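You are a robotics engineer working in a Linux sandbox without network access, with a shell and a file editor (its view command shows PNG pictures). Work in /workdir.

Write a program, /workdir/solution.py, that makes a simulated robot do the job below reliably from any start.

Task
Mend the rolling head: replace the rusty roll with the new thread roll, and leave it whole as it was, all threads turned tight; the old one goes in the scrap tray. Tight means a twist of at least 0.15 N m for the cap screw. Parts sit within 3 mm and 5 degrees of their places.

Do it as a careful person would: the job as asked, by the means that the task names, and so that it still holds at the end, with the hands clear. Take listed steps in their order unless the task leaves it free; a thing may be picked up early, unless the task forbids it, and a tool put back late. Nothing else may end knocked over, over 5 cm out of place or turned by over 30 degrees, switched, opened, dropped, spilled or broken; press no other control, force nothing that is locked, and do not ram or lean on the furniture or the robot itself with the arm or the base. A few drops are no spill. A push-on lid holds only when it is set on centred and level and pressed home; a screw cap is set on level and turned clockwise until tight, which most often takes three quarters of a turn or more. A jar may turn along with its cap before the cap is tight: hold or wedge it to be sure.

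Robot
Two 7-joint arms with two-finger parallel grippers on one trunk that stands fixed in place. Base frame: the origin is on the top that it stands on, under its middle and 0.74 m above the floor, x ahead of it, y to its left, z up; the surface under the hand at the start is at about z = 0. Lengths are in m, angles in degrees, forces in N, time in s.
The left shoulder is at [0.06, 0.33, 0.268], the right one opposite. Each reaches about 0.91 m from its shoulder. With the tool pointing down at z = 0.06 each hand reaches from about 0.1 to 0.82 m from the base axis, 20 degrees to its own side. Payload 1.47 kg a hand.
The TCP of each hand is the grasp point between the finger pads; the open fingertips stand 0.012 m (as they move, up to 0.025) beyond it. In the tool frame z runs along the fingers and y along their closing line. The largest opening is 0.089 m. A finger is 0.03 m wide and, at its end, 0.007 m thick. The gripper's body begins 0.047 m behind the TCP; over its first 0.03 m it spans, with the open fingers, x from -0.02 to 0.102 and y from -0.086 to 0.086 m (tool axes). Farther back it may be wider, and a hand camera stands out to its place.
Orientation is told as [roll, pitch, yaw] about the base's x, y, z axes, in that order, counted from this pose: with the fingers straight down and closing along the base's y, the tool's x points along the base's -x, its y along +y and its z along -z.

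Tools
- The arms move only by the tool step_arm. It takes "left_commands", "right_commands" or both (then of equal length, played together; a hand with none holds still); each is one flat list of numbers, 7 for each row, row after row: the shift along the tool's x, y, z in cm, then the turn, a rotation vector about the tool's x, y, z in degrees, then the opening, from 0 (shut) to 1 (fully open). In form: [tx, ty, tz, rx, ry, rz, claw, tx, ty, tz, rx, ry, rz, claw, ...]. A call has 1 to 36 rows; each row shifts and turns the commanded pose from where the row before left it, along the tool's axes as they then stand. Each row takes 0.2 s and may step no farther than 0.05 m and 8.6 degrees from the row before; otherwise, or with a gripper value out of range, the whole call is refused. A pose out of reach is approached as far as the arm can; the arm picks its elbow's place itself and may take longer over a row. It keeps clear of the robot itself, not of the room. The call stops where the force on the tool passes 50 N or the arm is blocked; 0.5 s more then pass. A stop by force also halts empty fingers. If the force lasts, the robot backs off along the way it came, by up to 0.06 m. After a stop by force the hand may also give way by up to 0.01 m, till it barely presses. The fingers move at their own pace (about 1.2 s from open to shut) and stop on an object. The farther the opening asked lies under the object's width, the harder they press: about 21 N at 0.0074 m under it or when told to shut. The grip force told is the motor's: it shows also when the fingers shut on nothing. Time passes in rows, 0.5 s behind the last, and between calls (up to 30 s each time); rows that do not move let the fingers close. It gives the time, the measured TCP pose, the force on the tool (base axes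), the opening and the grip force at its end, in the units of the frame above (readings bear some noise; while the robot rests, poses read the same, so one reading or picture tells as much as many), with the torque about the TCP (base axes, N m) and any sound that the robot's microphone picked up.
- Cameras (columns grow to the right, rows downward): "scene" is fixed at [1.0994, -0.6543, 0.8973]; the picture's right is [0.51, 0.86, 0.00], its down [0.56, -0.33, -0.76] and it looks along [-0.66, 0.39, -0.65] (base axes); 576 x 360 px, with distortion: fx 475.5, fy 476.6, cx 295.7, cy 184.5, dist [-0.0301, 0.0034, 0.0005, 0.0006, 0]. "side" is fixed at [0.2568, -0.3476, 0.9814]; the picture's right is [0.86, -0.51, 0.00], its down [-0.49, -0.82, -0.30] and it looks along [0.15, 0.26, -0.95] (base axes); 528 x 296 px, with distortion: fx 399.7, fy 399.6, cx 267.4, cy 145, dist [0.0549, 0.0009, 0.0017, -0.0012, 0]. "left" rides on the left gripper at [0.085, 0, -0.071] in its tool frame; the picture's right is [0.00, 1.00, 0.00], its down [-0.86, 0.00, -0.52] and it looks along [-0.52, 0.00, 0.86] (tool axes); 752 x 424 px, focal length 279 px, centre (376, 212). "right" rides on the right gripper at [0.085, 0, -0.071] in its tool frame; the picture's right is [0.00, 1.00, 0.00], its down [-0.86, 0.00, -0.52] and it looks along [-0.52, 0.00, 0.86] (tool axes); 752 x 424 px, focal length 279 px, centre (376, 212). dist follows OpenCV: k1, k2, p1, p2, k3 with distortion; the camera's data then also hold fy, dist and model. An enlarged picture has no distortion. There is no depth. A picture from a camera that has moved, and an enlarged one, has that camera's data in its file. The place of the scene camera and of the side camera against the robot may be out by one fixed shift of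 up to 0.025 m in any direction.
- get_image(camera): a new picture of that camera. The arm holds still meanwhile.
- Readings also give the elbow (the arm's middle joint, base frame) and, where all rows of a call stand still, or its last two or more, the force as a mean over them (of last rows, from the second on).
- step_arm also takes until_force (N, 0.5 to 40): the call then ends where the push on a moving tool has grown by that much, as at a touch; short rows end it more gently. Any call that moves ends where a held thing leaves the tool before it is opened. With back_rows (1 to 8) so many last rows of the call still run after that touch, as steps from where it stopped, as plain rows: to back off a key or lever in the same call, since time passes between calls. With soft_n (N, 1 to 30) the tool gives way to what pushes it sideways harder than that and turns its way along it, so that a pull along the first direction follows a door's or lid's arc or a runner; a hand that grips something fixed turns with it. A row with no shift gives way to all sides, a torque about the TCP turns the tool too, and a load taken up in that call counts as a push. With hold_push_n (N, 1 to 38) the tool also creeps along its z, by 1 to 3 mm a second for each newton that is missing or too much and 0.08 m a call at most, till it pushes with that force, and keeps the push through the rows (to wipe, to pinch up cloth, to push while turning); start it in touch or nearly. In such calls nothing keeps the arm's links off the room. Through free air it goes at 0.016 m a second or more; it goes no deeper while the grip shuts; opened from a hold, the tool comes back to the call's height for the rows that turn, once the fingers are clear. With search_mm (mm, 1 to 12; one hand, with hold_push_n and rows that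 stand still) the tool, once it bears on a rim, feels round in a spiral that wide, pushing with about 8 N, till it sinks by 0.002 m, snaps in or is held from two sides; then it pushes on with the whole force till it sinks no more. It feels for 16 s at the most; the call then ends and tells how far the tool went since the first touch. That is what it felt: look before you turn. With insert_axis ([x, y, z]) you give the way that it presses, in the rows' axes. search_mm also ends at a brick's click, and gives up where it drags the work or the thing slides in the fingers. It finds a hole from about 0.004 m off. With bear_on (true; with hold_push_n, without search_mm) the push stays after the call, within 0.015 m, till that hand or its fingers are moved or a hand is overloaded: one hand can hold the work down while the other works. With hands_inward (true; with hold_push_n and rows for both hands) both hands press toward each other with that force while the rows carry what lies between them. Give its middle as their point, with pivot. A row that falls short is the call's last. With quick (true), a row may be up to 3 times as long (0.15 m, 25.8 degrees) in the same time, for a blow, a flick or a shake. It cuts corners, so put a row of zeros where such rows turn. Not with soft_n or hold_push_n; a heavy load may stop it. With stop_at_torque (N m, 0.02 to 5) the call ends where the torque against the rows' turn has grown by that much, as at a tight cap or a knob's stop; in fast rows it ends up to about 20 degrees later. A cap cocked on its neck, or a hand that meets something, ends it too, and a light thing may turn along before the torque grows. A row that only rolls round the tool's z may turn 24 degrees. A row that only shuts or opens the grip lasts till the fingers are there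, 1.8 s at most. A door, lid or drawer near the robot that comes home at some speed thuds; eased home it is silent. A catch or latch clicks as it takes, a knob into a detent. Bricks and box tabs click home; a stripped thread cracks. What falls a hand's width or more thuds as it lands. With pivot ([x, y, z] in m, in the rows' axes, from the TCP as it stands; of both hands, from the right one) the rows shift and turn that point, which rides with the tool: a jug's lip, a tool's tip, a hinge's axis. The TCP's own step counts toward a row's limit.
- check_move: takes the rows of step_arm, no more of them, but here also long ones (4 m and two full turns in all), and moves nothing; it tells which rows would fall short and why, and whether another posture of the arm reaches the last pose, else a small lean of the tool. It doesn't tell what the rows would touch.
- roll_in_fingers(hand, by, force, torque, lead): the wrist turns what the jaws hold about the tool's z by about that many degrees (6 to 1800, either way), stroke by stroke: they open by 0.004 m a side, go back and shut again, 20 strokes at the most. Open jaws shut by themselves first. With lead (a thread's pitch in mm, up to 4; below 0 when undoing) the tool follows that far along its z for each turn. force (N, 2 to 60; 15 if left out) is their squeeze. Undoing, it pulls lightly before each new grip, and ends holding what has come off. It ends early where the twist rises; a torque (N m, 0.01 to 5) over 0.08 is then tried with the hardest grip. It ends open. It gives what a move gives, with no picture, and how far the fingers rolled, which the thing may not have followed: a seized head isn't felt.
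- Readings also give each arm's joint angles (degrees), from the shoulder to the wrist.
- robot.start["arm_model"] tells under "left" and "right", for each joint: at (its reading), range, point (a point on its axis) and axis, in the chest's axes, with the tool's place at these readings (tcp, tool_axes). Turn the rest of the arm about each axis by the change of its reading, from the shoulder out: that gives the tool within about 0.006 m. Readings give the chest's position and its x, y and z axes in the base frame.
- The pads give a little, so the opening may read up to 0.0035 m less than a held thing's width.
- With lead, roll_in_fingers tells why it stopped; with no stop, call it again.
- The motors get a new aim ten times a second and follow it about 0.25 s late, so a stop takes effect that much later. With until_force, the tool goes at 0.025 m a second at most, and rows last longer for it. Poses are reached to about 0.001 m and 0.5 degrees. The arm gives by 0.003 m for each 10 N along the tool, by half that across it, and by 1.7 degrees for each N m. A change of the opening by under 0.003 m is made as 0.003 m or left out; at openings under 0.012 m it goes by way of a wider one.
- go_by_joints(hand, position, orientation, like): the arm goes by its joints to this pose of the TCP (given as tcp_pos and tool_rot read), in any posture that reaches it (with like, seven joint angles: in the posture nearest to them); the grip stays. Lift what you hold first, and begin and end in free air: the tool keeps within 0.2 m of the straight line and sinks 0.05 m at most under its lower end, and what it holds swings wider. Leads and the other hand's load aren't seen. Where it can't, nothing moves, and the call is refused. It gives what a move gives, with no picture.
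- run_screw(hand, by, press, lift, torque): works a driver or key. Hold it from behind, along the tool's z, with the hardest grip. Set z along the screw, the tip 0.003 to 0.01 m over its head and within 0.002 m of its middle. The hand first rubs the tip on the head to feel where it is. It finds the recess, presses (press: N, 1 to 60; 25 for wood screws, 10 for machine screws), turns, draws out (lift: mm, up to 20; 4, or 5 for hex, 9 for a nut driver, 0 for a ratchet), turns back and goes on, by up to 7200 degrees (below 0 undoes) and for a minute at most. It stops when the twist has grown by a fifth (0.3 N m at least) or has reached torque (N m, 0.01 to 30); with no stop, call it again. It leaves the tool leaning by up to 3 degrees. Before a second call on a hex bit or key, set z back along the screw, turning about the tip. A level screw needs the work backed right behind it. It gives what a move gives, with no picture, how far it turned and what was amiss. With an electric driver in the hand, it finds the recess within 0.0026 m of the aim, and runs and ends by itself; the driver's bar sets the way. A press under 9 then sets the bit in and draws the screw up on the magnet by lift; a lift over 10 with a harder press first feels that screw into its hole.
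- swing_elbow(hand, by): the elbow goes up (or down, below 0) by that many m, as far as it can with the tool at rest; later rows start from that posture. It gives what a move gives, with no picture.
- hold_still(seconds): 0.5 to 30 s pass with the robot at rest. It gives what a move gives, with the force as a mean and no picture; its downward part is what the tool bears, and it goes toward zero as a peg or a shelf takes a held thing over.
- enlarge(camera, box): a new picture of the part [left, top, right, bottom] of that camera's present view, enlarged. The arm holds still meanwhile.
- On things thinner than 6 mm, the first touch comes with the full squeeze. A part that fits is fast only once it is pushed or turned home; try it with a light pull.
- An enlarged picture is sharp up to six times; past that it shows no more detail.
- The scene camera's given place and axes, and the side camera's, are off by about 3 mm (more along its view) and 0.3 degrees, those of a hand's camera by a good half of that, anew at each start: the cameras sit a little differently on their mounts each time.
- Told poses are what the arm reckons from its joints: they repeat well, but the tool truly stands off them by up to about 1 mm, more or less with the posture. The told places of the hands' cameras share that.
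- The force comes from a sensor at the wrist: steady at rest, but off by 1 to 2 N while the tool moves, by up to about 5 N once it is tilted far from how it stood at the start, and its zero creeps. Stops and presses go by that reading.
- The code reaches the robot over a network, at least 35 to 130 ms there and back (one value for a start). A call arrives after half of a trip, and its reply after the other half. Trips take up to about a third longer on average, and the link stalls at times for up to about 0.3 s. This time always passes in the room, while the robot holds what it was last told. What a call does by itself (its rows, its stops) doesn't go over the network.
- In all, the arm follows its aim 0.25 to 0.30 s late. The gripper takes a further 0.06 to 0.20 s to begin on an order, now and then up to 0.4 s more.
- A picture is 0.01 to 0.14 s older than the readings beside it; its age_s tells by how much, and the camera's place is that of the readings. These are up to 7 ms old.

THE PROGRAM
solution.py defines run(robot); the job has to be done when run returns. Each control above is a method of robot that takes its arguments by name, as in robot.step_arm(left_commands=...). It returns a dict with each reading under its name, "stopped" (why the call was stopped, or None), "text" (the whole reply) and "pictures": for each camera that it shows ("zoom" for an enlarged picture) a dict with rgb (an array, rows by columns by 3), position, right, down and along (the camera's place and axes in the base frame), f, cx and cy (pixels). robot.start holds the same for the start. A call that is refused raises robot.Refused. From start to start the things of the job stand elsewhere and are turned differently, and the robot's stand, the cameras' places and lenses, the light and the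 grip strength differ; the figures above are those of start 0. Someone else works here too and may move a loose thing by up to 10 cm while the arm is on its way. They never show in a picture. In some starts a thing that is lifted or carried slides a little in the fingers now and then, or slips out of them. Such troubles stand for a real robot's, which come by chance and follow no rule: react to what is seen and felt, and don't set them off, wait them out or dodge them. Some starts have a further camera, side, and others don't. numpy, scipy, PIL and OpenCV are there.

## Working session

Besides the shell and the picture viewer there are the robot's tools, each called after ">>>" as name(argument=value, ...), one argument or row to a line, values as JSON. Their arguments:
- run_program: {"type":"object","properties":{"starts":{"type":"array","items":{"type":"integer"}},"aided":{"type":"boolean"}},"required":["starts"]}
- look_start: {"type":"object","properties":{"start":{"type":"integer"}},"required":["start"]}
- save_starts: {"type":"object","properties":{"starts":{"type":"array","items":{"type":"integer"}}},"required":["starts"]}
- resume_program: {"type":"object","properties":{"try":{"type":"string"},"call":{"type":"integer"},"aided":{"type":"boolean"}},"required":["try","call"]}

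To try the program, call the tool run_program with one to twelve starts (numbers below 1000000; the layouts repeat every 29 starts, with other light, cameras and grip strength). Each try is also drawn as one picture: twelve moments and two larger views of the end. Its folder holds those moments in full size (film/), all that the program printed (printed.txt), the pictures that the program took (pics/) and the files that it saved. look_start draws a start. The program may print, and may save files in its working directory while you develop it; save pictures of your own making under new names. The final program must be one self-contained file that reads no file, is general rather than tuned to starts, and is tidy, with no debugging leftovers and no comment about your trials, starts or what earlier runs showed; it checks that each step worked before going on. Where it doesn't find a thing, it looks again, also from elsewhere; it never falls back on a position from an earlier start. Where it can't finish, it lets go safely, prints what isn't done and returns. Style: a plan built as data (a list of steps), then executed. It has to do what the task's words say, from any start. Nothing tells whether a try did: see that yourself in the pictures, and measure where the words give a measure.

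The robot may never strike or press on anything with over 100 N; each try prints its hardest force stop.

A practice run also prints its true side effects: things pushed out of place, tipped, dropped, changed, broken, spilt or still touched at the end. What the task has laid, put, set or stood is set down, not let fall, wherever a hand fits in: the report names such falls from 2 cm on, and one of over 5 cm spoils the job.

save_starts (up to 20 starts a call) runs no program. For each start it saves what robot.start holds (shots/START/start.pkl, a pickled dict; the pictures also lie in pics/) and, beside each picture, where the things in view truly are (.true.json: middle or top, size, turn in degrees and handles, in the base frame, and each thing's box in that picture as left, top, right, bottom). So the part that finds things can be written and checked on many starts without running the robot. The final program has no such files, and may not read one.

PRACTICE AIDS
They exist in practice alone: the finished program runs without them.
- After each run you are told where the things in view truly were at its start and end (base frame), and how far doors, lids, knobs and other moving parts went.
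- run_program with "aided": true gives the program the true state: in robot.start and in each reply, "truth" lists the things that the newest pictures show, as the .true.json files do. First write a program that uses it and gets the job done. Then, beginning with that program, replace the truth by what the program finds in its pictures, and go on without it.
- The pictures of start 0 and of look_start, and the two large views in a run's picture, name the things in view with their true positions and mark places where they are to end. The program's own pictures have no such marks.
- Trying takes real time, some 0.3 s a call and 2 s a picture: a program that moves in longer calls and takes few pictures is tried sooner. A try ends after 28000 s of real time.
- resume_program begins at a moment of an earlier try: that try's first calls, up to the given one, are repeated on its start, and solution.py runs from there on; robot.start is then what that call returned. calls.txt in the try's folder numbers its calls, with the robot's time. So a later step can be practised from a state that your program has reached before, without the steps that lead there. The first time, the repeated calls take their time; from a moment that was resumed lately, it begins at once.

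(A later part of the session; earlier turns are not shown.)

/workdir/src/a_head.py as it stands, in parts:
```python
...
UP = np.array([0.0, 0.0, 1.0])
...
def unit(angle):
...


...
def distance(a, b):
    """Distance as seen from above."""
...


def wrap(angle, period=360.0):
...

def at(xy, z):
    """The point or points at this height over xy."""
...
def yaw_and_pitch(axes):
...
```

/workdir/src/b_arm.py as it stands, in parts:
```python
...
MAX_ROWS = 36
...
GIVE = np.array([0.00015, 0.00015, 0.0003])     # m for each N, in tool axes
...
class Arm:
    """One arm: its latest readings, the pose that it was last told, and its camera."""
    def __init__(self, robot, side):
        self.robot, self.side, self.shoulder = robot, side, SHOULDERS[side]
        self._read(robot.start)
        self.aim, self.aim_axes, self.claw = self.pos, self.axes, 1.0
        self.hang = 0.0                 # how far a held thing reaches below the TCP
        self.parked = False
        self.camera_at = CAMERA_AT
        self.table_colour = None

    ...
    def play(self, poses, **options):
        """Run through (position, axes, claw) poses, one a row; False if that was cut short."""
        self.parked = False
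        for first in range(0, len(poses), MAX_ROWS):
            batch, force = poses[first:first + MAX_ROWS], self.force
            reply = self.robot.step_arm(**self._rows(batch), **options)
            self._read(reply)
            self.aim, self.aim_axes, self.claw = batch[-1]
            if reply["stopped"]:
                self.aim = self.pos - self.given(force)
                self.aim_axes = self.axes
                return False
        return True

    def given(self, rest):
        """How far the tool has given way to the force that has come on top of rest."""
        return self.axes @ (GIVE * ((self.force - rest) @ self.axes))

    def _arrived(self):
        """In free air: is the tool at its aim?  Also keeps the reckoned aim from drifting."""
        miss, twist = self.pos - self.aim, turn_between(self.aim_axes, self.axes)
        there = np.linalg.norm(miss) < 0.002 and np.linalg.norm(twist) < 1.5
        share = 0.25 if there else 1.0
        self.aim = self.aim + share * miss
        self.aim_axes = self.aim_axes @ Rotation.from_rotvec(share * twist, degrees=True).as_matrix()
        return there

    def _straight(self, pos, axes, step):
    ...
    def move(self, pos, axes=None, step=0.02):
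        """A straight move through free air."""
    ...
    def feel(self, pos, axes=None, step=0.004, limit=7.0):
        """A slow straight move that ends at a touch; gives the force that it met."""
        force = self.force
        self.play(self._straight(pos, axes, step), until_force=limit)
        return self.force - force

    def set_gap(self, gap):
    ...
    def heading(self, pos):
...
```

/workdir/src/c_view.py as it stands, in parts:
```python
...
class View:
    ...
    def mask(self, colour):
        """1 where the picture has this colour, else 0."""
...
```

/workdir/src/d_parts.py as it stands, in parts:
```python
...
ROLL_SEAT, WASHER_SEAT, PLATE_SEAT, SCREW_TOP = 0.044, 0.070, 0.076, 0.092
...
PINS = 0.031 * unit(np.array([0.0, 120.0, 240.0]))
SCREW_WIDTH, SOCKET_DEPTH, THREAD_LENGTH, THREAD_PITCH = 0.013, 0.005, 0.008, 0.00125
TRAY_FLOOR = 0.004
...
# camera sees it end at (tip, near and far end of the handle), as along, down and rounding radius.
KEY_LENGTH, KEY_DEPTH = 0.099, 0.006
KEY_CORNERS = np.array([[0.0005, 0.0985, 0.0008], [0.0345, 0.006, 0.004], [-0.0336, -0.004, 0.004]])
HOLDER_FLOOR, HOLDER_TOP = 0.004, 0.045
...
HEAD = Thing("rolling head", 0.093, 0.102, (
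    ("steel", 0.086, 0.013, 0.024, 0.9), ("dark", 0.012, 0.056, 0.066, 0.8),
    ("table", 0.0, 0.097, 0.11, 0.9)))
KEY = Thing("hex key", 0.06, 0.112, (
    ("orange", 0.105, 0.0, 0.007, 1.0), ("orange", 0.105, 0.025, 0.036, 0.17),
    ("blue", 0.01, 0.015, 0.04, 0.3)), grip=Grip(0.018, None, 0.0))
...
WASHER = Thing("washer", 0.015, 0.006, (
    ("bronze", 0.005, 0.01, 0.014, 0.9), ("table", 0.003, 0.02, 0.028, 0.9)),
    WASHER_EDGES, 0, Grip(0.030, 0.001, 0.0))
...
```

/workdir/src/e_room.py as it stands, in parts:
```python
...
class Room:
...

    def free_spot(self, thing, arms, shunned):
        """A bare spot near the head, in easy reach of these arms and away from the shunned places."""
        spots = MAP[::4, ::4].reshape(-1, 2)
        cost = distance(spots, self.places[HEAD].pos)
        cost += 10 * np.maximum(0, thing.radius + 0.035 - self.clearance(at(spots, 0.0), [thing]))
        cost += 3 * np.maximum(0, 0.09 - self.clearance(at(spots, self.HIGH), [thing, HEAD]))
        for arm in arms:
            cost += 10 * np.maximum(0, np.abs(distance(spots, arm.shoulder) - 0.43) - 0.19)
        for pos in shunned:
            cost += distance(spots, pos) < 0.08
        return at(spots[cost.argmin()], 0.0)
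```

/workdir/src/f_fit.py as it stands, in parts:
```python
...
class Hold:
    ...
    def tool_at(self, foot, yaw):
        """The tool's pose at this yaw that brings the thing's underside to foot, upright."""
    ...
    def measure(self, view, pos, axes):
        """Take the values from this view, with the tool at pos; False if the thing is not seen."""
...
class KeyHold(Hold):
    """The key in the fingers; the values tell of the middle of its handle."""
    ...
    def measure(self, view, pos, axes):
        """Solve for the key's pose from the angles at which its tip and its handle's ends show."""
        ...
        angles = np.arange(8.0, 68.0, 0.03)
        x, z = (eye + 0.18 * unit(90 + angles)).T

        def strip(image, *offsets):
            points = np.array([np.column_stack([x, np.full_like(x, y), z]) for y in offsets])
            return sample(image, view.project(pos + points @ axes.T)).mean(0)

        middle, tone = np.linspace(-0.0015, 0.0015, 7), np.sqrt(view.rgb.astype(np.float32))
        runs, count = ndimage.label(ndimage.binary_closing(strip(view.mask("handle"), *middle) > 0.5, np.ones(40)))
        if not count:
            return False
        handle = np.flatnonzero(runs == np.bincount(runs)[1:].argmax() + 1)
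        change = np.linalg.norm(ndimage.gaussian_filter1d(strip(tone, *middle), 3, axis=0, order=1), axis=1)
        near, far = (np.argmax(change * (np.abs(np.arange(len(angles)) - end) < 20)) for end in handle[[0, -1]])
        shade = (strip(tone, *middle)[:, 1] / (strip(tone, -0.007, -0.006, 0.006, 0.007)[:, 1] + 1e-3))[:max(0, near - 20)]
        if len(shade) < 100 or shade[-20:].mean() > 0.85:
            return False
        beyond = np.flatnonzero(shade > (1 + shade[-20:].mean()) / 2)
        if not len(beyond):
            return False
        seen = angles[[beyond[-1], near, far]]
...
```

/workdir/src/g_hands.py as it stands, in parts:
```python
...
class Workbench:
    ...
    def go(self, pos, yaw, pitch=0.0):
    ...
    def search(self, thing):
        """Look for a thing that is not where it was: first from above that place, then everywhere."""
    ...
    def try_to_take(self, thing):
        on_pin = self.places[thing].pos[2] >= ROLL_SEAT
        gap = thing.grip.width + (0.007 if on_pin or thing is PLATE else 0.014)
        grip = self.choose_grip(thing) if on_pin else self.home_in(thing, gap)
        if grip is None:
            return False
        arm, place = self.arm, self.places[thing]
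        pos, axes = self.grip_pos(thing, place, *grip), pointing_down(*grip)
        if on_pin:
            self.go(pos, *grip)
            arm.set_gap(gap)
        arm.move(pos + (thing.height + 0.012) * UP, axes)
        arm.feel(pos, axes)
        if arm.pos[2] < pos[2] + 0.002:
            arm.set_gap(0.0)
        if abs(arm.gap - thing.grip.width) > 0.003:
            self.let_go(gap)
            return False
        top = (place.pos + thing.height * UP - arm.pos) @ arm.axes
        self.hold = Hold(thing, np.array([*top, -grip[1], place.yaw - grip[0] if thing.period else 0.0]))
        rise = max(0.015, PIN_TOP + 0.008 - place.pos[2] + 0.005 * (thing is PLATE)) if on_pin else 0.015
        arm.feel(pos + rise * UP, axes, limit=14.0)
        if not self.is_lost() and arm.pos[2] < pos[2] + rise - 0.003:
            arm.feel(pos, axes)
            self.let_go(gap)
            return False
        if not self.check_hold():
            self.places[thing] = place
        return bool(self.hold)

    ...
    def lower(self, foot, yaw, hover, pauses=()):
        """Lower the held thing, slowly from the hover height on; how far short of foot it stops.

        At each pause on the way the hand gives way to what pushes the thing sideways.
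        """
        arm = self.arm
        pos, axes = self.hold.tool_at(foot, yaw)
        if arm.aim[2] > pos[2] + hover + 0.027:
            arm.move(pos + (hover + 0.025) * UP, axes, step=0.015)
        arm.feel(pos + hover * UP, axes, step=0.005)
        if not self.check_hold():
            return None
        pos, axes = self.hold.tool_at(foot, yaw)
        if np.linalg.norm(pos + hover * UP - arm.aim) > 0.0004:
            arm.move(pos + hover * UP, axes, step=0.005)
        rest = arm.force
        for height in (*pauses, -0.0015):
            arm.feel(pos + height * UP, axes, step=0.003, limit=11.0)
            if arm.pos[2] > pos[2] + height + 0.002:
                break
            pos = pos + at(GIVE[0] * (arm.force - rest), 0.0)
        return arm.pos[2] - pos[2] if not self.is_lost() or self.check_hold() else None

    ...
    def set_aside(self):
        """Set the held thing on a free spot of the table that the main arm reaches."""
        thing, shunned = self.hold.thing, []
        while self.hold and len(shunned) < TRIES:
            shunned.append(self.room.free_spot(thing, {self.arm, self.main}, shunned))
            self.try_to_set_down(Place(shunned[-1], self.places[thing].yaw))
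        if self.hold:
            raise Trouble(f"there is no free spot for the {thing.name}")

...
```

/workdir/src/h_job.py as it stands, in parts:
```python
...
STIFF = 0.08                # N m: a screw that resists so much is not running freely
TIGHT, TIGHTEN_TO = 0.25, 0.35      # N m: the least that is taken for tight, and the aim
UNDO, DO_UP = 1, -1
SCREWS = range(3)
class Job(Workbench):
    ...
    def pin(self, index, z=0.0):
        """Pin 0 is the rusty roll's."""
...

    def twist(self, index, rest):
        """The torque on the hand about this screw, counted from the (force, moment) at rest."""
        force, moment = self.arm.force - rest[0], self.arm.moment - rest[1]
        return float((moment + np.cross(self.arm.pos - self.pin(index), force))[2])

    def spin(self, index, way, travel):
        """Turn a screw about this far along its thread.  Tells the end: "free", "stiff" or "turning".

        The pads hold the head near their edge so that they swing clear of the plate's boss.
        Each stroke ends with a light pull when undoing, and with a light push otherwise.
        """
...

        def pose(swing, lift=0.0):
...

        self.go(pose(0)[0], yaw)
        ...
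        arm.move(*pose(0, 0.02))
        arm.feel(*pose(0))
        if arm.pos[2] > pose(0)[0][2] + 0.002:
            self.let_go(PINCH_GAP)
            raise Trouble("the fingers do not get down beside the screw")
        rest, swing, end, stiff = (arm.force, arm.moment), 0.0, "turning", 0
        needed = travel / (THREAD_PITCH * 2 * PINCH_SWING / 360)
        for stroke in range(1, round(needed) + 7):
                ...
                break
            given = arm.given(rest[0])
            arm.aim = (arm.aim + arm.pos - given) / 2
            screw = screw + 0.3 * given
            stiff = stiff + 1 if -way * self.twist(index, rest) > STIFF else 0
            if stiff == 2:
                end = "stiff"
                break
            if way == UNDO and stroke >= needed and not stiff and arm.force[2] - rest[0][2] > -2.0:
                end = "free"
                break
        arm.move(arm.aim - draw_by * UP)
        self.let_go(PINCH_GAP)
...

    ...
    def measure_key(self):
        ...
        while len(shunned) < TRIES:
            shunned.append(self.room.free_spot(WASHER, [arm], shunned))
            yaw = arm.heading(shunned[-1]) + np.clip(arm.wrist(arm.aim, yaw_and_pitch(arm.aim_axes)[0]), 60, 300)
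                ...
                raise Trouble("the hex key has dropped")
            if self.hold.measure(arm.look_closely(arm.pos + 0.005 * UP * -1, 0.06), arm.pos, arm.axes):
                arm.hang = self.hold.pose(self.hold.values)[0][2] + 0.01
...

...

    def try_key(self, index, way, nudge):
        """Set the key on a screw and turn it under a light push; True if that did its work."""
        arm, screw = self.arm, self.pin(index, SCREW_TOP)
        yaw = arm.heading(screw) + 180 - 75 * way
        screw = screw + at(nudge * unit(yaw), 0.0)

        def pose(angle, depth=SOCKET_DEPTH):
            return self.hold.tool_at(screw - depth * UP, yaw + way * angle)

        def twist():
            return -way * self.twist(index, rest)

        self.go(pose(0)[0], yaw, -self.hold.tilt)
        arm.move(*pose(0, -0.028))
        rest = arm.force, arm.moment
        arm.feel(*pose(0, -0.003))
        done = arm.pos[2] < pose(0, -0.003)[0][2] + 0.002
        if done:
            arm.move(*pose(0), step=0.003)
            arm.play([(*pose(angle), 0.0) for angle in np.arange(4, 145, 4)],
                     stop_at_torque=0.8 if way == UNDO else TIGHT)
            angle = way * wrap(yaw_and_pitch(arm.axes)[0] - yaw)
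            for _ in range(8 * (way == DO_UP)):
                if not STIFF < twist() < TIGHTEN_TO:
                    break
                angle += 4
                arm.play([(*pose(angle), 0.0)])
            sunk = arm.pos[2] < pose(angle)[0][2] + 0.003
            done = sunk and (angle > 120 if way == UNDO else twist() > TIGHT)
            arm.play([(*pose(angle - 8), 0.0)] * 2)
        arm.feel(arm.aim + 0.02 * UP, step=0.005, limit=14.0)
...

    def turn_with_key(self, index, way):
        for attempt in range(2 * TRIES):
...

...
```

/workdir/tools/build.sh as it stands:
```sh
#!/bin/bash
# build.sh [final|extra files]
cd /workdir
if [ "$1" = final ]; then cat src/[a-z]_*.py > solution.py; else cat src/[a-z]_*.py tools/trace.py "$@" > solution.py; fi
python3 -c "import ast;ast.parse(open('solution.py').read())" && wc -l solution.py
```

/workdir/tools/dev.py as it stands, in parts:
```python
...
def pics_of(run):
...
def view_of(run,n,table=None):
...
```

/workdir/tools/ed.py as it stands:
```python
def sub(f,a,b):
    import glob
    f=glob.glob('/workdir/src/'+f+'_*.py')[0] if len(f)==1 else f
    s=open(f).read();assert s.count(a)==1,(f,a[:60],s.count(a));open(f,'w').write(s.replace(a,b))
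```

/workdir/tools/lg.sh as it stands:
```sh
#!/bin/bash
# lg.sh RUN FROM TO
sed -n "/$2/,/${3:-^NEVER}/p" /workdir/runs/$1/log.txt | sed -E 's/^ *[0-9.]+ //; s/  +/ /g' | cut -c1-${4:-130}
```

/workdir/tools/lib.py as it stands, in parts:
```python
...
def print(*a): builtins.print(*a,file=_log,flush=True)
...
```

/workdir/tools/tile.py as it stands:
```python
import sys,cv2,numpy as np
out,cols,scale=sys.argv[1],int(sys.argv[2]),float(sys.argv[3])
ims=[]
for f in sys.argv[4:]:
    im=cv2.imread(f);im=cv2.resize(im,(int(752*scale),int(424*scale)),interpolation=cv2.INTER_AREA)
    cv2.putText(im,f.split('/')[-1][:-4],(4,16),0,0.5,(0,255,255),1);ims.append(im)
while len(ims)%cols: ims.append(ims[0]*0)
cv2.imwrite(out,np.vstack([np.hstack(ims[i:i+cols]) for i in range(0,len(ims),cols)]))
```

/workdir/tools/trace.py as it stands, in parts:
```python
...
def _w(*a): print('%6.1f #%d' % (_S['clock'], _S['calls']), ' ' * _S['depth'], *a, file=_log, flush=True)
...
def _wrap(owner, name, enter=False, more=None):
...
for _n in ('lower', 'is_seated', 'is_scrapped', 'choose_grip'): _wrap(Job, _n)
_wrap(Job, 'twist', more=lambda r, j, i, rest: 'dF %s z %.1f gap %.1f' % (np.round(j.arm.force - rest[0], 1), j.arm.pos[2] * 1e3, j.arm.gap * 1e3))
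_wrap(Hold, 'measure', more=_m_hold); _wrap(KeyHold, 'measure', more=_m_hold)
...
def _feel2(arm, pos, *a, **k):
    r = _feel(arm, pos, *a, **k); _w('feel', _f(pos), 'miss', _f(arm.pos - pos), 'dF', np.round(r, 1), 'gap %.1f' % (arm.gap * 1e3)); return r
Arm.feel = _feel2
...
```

```bash
cd /workdir && for s in 2 4 9; do echo -- $s; tools/lg.sh 019_start$s "tighten cap screw 1" | grep -E "measure|stopped|oblong|try_key -|put_key|fit_st" | head -14; done; grep -h "stopped in row" runs/019_start0/calls.txt runs/017_start0/calls.txt | head -3; python3 - <<'EOF'
exec(open('/workdir/tools/dev.py').read())
F=pics_of('019_start0');os.system(f'python3 tools/tile.py view/t.png 2 0.9 {F[59]} {F[60]} {F[63]} {F[58]}')
EOF
```

```text
-- 2
#390 fit_oblong hex_key,[192.7 -62.4 0.0] -> P([195.2 -60.3 0.0],46.1) 
#394 fit_oblong hex_key,[195.2 -60.3 0.0] -> P([195.6 -59.4 0.0],45.0) 
#401 measure -> True hex key [2.7 0.0 -6.9 0.5 0.0] q1.00 pic58 err [-1.9 0.4 -0.0] tilt 0
#406 ! step_arm stopped in row 4 (left hand): the torque grew by the amount asked; the commanded pose is now the measured one
#408 try_key -> False 
#412 measure -> True hex key [2.9 0.0 -7.3 0.8 0.0] q1.00 pic59 err [-2.4 0.4 0.4] tilt 0
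#417 ! step_arm stopped in row 5 (left hand): the torque grew by the amount asked; the commanded pose is now the measured one
#419 try_key -> False 
#423 measure -> True hex key [3.0 0.0 -7.9 1.0 0.0] q1.00 pic60 err [-1.8 -0.2 0.2] tilt 1
#430 try_key -> False 
#434 measure -> True hex key [2.9 0.0 -7.9 1.0 0.0] q1.00 pic61 err [-2.0 0.0 0.4] tilt 1
#439 ! step_arm stopped in row 6 (left hand): the torque grew by the amount asked; the commanded pose is now the measured one
#441 try_key -> False 
#445 measure -> True hex key [3.0 0.0 -8.3 1.1 0.0] q1.00 pic62 err [-1.9 0.1 0.6] tilt 1
-- 4
#375 fit_oblong hex_key,[121.0 -131.0 0.0] -> P([124.6 -130.5 0.0],-135.9) 
#379 fit_oblong hex_key,[124.6 -130.5 0.0] -> P([123.7 -129.9 0.0],-135.0) 
#386 measure -> True hex key [2.1 0.0 -6.3 0.6 0.0] q1.00 pic53 err [-2.6 0.3 -0.2] tilt 0
#393 try_key -> False 
#397 measure -> True hex key [1.7 0.0 -6.7 0.4 0.0] q1.00 pic54 err [-0.8 -0.3 0.3] tilt 0
#402 ! step_arm stopped in row 18 (left hand): the torque grew by the amount asked; the commanded pose is now the measured one
#404 try_key -> False 
#408 measure -> False hex key [1.7 0.0 -6.7 0.4 0.0] q1.00 pic55 err [-0.9 0.1 -0.7] tilt 0
#410 measure -> True hex key [2.0 0.0 -7.8 0.1 0.0] q1.00 pic56 err [-0.8 0.1 0.9] tilt 0
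#415 ! step_arm stopped in row 18 (left hand): the torque grew by the amount asked; the commanded pose is now the measured one
#417 try_key -> False 
#421 measure -> False hex key [2.0 0.0 -7.8 0.1 0.0] q1.00 pic57 err [-1.2 1.2 -0.1] tilt 0
#423 measure -> True hex key [2.0 0.0 -8.6 0.3 0.0] q1.00 pic58 err [-0.9 -0.0 -0.2] tilt 0
#428 ! step_arm stopped in row 4 (left hand): the torque grew by the amount asked; the commanded pose is now the measured one
-- 9
#349 fit_oblong hex_key,[227.4 -358.0 0.0] -> P([229.4 -358.4 0.0],92.1) 
#353 fit_oblong hex_key,[229.4 -358.4 0.0] -> P([229.9 -353.8 0.0],90.2) 
#360 measure -> True hex key [1.9 0.0 -6.1 0.1 0.0] q0.97 pic52 err [-1.5 0.0 0.2] tilt 0
#365 ! step_arm stopped in row 10 (right hand): the torque grew by the amount asked; the commanded pose is now the measured one
#367 try_key -> False 
#371 measure -> True hex key [2.1 0.0 -7.1 0.3 0.0] q0.97 pic53 err [-1.6 -0.2 0.7] tilt 1
#376 ! step_arm stopped in row 11 (right hand): the torque grew by the amount asked; the commanded pose is now the measured one
#378 try_key -> False 
#382 measure -> True hex key [2.1 0.0 -8.3 0.2 0.0] q0.97 pic54 err [-1.6 -0.8 0.1] tilt 0
#389 try_key -> False 
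#393 measure -> True hex key [2.3 0.0 -9.3 0.7 0.0] q0.97 pic55 err [-1.8 -0.4 1.1] tilt 0
#396 ! step_arm stopped in row 7 (right hand): the force on the tool changed by as much as was asked; the commanded pose now lies 
#397 try_key -> False 
#400 measure -> True hex key [2.0 0.0 4.7 0.0 0.0] q0.97 pic56 err [-1.1 0.4 -0.4] tilt 1
```

View /workdir/view/t.png

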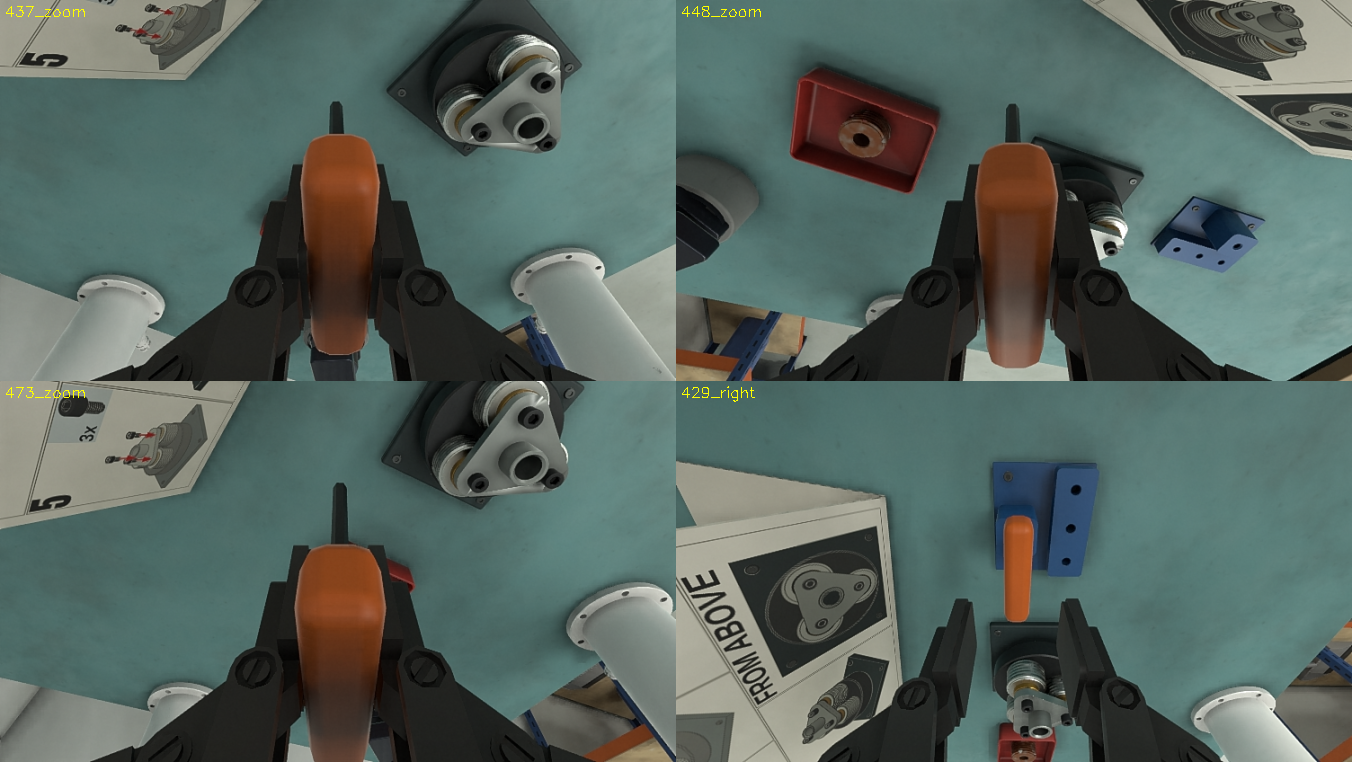

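```bash
cd /workdir && python3 - <<'EOF'
exec(open('tools/ed.py').read())
sub('d','[[0.0005, 0.0985, 0.0008], [0.0345, 0.006, 0.004], [-0.0336, -0.004, 0.004]]','[[0.0028, 0.0985, 0.0008], [0.036, 0.006, 0.004], [-0.032, -0.004, 0.004]]')
sub('b','''        self.hang = 0.0 ''','''        self.rest = self.force, self.moment     # as last read in free air
        self.hang = 0.0 ''')
sub('b','''            batch, force = poses[first:first + MAX_ROWS], self.force
''','''            batch = poses[first:first + MAX_ROWS]
''')
sub('b','self.aim = self.pos - self.given(force)','self.aim = self.pos - self.given()')
sub('b','''    def given(self, rest):
        """How far the tool has given way to the force that has come on top of rest."""
        return self.axes @ (GIVE * ((self.force - rest) @ self.axes))
''','''    def push(self):
        """The force that meets the tool."""
        return self.force - self.rest[0]

    def given(self):
        """How far the tool has given way to that force."""
        return self.axes @ (GIVE * (self.push() @ self.axes))

    def torque_about(self, point):
        """The torque that meets the tool about the upright through this point, in N m."""
        return float((self.moment - self.rest[1] + np.cross(self.pos - point, self.push()))[2])
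''')
sub('b','''        share = 0.25 if there else 1.0
''','''        share = 0.25 if there else 1.0
        if there:
            self.rest = self.force, self.moment
''')
sub('b','''        """A slow straight move that ends at a touch; gives the force that it met."""
        force = self.force
        self.play(self._straight(pos, axes, step), until_force=limit)
        return self.force - force
''','''        """A slow straight move that ends at a touch; True if the tool got all the way."""
        self.play(self._straight(pos, axes, step), until_force=limit)
        return np.linalg.norm(self.pos - pos) < 0.002

    def press(self, pos, axes=None):
        """A short move that goes on against a touch, as far as the arm gives."""
        self.play(self._straight(pos, axes, 0.003))
''')
sub('g','''        arm.feel(pos, axes)
        if arm.pos[2] < pos[2] + 0.002:
            arm.set_gap(0.0)''','''        if arm.feel(pos, axes):
            arm.set_gap(0.0)''')
sub('g','''        rest = arm.force
        for height in (*pauses, -0.0015):
            arm.feel(pos + height * UP, axes, step=0.003, limit=11.0)
            if arm.pos[2] > pos[2] + height + 0.002:
                break
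            pos = pos + at(GIVE[0] * (arm.force - rest), 0.0)
''','''        for height in (*pauses, -0.0015):
            if not arm.feel(pos + height * UP, axes, step=0.003, limit=11.0):
                break
            pos = pos + at(arm.given(), 0.0)
''')
s=open('src/h_job.py').read()
a=s.index('    def twist(self');b=s.index('    def spin(')
s=s[:a]+s[b:]
a=s.index('    def try_key');b=s.index('    def turn_with_key')
s=s[:a]+'''    def try_key(self, index, way, nudge):
        """Set the key on a screw and turn it under a light push; True if that did its work."""
        arm, screw = self.arm, self.pin(index, SCREW_TOP)
        yaw = arm.heading(screw) + 180 - 75 * way
        screw = screw + at(nudge * unit(yaw), 0.0)

        def pose(angle, depth=KEY_BITE):
            return self.hold.tool_at(screw - depth * UP, yaw + way * angle)

        def twist():
            return -way * arm.torque_about(screw)

        self.go(pose(0)[0], yaw, -self.hold.tilt)
        arm.move(*pose(0, -0.028))
        done = arm.feel(*pose(0, -0.003))
        if done:
            arm.press(*pose(0))
            stiffens = not arm.play([(*pose(angle), 0.0) for angle in np.arange(4, 145, 4)],
                                    stop_at_torque=0.8 if way == UNDO else 0.2)
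            angle = way * wrap(yaw_and_pitch(arm.axes)[0] - yaw)
            for _ in range(10 if stiffens and way == DO_UP else 0):
                if twist() < TIGHT:
                    angle += 3
                    arm.press(*pose(angle))
            done = twist() >= TIGHT if way == DO_UP else not stiffens and arm.push()[2] < 5.0
            arm.press(*pose(angle - 6))
        arm.feel(arm.aim + 0.02 * UP, step=0.005, limit=14.0)
        return done

'''+s[b:]
open('src/h_job.py','w').write(s)
sub('h','''TIGHT, TIGHTEN_TO = 0.25, 0.35      # N m: the least that is taken for tight, and the aim
''','''TIGHT = 0.3                 # N m: twice the least that counts as tight
KEY_BITE = 0.0042           # how deep the key goes into a screw's socket
''')
sub('d','SCREW_WIDTH, SOCKET_DEPTH, THREAD_LENGTH, THREAD_PITCH = 0.013, 0.005, 0.008, 0.00125','SCREW_WIDTH, THREAD_LENGTH, THREAD_PITCH = 0.013, 0.008, 0.00125')
sub('h','''        arm.feel(*pose(0))
        if arm.pos[2] > pose(0)[0][2] + 0.002:
''','''        if not arm.feel(*pose(0)):
''')
sub('h','''        rest, swing, end, stiff = (arm.force, arm.moment), 0.0, "turning", 0
''','''        swing, end, stiff = 0.0, "turning", 0
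''')
sub('h','''            given = arm.given(rest[0])
            arm.aim = (arm.aim + arm.pos - given) / 2
            screw = screw + 0.3 * given
            stiff = stiff + 1 if -way * self.twist(index, rest) > STIFF else 0
''','''            arm.aim = (arm.aim + arm.pos - arm.given()) / 2
            screw = screw + 0.3 * arm.given()
            stiff = stiff + 1 if -way * arm.torque_about(screw) > STIFF else 0
''')
sub('h','arm.force[2] - rest[0][2] > -2.0','arm.push()[2] > -2.0')
sub('h','arm.move(arm.aim - draw_by * UP)','arm.press(arm.aim - draw_by * UP)')
sub('h','arm.pos + 0.005 * UP * -1, 0.06','arm.pos, 0.06')
sub('f','''        runs, count = ndimage.label(ndimage.binary_closing(strip(view.mask("handle"), *middle) > 0.5, np.ones(40)))
        if not count:
            return False
        handle = np.flatnonzero(runs == np.bincount(runs)[1:].argmax() + 1)
''','''        coloured = np.max([strip(view.mask("handle"), y) for y in np.linspace(-0.012, 0.012, 5)], axis=0) > 0.5
        runs, count = ndimage.label(ndimage.binary_closing(coloured, np.ones(40)))
        if not count:
            return False
        handle = np.flatnonzero(runs == np.bincount(runs)[1:].argmax() + 1)
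        if handle[-1] > len(angles) - 30:
            return False
''')
sub('tools/trace.py',"_wrap(Job, 'twist', more=lambda r, j, i, rest: 'dF %s z %.1f gap %.1f' % (np.round(j.arm.force - rest[0], 1), j.arm.pos[2] * 1e3, j.arm.gap * 1e3))",
 "_tq = Arm.torque_about\ndef _tq2(arm, p):\n    r = _tq(arm, p)\n    if _S.get('tq') != _S['calls']: _w('twist %.3f dF %s z %.1f gap %.1f' % (r, np.round(arm.push(), 1), arm.pos[2] * 1e3, arm.gap * 1e3))\n    _S['tq'] = _S['calls']; return r\nArm.torque_about = _tq2")
sub('tools/trace.py',"'dF', np.round(r, 1)","'dF', np.round(arm.push(), 1)")
EOF
python3 - <<'EOF'
exec(open('/workdir/tools/dev.py').read())
for s in (0,2,4,9):
    run=f'019_start{s}'
    for l in open(f'runs/{run}/log.txt'):
        m=re.search(r'measure +-> (\w+) hex key \[(.*?)\].*pic(\d+) err \[(.*?)\] tilt (\d+)',l)
        if not m: continue
        v,pos,R=view_of(run,int(m[3]));v.table=(np.array([-.4,0]),120);old=np.array(m[2].split(),float);e=np.array(m[4].split(),float)
        true=old[[0,2]]+45*np.array([np.sin(np.radians(old[3])),np.cos(np.radians(old[3]))])+e[[0,2]]
        h=KeyHold(KEY,np.array([0,0,-.006,0,0.]));ok=h.measure(v,pos,R);n=h.values
        print(s,m[3],m[1],ok,np.round(n[[0,2]]*1e3,1),round(n[3],1),'true tilt',m[5],'err',np.round(true-n[[0,2]]*1e3-45*np.array([np.sin(np.radians(n[3])),np.cos(np.radians(n[3]))]),1))
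EOF
```

```text
0 59 True True [ 1.4 -5.9] 0.1 true tilt 0 err [0.6 0.8]
0 60 False True [ 1.5 -9.7] 0.3 true tilt 0 err [0.8 0.3]
0 61 True True [ 1.4 -9.7] 0.2 true tilt 0 err [0.7 0.1]
0 62 True False [ 0. -6.] 0.0 true tilt 2 err [ 3.4 -7.3]
0 63 True False [ 0. -6.] 0.0 true tilt 3 err [ 4.6 -9.8]
0 64 True False [ 0. -6.] 0.0 true tilt 3 err [  3.6 -10.6]
0 65 True False [ 0. -6.] 0.0 true tilt 3 err [  3.7 -10.1]
0 66 True False [ 0. -6.] 0.0 true tilt 3 err [ 3.4 -9.8]
0 67 True False [ 0. -6.] 0.0 true tilt 3 err [ 3.8 -9.8]
0 68 True False [ 0. -6.] 0.0 true tilt 3 err [ 4.2 -9.9]
0 69 True True [ 1.5 -9.4] 1.4 true tilt 2 err [1. 0.]
0 70 True True [ 1.6 -9.9] 1.7 true tilt 2 err [ 0.1 -0.2]
2 58 True True [ 0.8 -6.7] -0.1 true tilt 0 err [ 0.4 -0.2]
2 59 True True [ 0.9 -7.3] 0.3 true tilt 0 err [0.  0.4]
2 60 True True [ 1.1 -7.8] 0.5 true tilt 1 err [0.5 0.1]
2 61 True True [ 1.  -7.8] 0.5 true tilt 1 err [0.3 0.3]
2 62 True True [ 1.1 -8.2] 0.7 true tilt 1 err [0.4 0.5]
2 63 True True [ 0.9 -8.4] 0.6 true tilt 1 err [ 1.6 -0.3]
2 64 True True [ 1.1 -9.1] 0.1 true tilt 1 err [0.4 0.8]
2 65 False False [ 0. -6.] 0.0 true tilt 0 err [ 1.2 -3.8]
2 66 False False [ 0. -6.] 0.0 true tilt 0 err [ 1.3 -3.5]
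2 67 True True [  1.2 -10. ] -0.3 true tilt 0 err [0.2 0.7]
2 68 True True [  1.3 -11. ] 0.1 true tilt 0 err [-0.3 -0.1]
2 69 True True [  1.2 -11.2] 0.1 true tilt 0 err [0.3 0.4]
2 70 False True [  1.2 -11.2] 0.1 true tilt 1 err [0.5 0.1]
2 71 True True [  1.2 -11.2] 0.1 true tilt 1 err [0.5 0.4]
4 53 True True [ 0.1 -6.3] -0.0 true tilt 0 err [-0.1 -0.2]
4 54 True True [-0.2 -6.4] 0.0 true tilt 0 err [ 1.4 -0. ]
4 55 False True [ 0.1 -7.7] -0.3 true tilt 0 err [1.3 0.3]
4 56 True True [ 0.1 -7.7] -0.3 true tilt 0 err [1.4 0.8]
4 57 False True [ 0.1 -8.5] -0.2 true tilt 0 err [0.9 0.6]
4 58 True True [  1.5 -10.7] -0.4 true tilt 0 err [0.1 1.9]
4 59 True True [ 0.2 -8.5] 0.0 true tilt 0 err [ 0.8 -0.2]
4 60 True True [ 0.1 -9.3] 0.4 true tilt 1 err [1.1 1.5]
4 61 True True [  0.3 -10.2] -1.4 true tilt 2 err [ 1.1 -0.1]
4 62 False True [  0.6 -11.6] -1.9 true tilt 1 err [1.2 0.5]
4 63 True True [  0.5 -11.6] -1.8 true tilt 2 err [ 1.4 -0.2]
4 64 True True [  0.6 -12.4] -1.5 true tilt 1 err [0.8 0.1]
4 65 False False [ 0. -6.] 0.0 true tilt 1 err [ 0.9 -7.3]
4 66 True False [ 0. -6.] 0.0 true tilt 1 err [ 1. -8.]
4 67 True False [ 0. -6.] 0.0 true tilt 1 err [ 0.8 -8.5]
9 52 True True [ 0.1 -5.8] -0.3 true tilt 0 err [ 0.6 -0.1]
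9 53 True True [ 0.2 -6.9] -0.2 true tilt 1 err [0.7 0.5]
9 54 True True [ 0.2 -8. ] -0.2 true tilt 0 err [ 0.6 -0.2]
9 55 True False [ 0. -6.] 0.0 true tilt 0 err [ 1.  -2.2]
9 56 True True [0.  4.7] -0.6 true tilt 1 err [ 1.3 -0.4]
9 57 True True [0.5 3.5] -1.1 true tilt 1 err [0.3 0.5]
9 58 True True [0. 3.] -2.3 true tilt 3 err [ 1.  -0.3]
9 59 True True [0.  2.1] -2.2 true tilt 3 err [0.9 0.3]
9 60 True True [0.1 1.1] -2.2 true tilt 2 err [ 0.6 -0.4]
9 61 True True [0.6 0. ] -2.3 true tilt 2 err [0.3 0.6]
9 62 True True [-0.2  5.9] -2.3 true tilt 3 err [1.8 0.1]
```

```bash
cd /workdir && python3 - <<'EOF'
exec(open('tools/ed.py').read())
sub('d','[[0.0028, 0.0985, 0.0008], [0.036, 0.006, 0.004], [-0.032, -0.004, 0.004]]','[[0.0023, 0.0985, 0.0008], [0.0355, 0.006, 0.004], [-0.0325, -0.004, 0.004]]')
sub('d','KEY_LENGTH, KEY_DEPTH = 0.099, 0.006','KEY_LENGTH, KEY_DEPTH = 0.099, 0.004')
sub('e','''    def free_spot(self, thing, arms, shunned):
        """A bare spot near the head, in easy reach of these arms and away from the shunned places."""
''','''    def free_spot(self, thing, near, arms, shunned):
        """A bare spot near this place, in easy reach of these arms and away from the shunned places."""
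''')
sub('e','cost = distance(spots, self.places[HEAD].pos)','cost = distance(spots, near)')
sub('g','self.room.free_spot(thing, {self.arm, self.main}, shunned)','self.room.free_spot(thing, self.places[thing].pos, {self.arm, self.main}, shunned)')
sub('h','self.room.free_spot(WASHER, [arm], shunned)','self.room.free_spot(WASHER, self.places[HEAD].pos, [arm], shunned)')
EOF
tools/build.sh
```

```text
1506 solution.py
```

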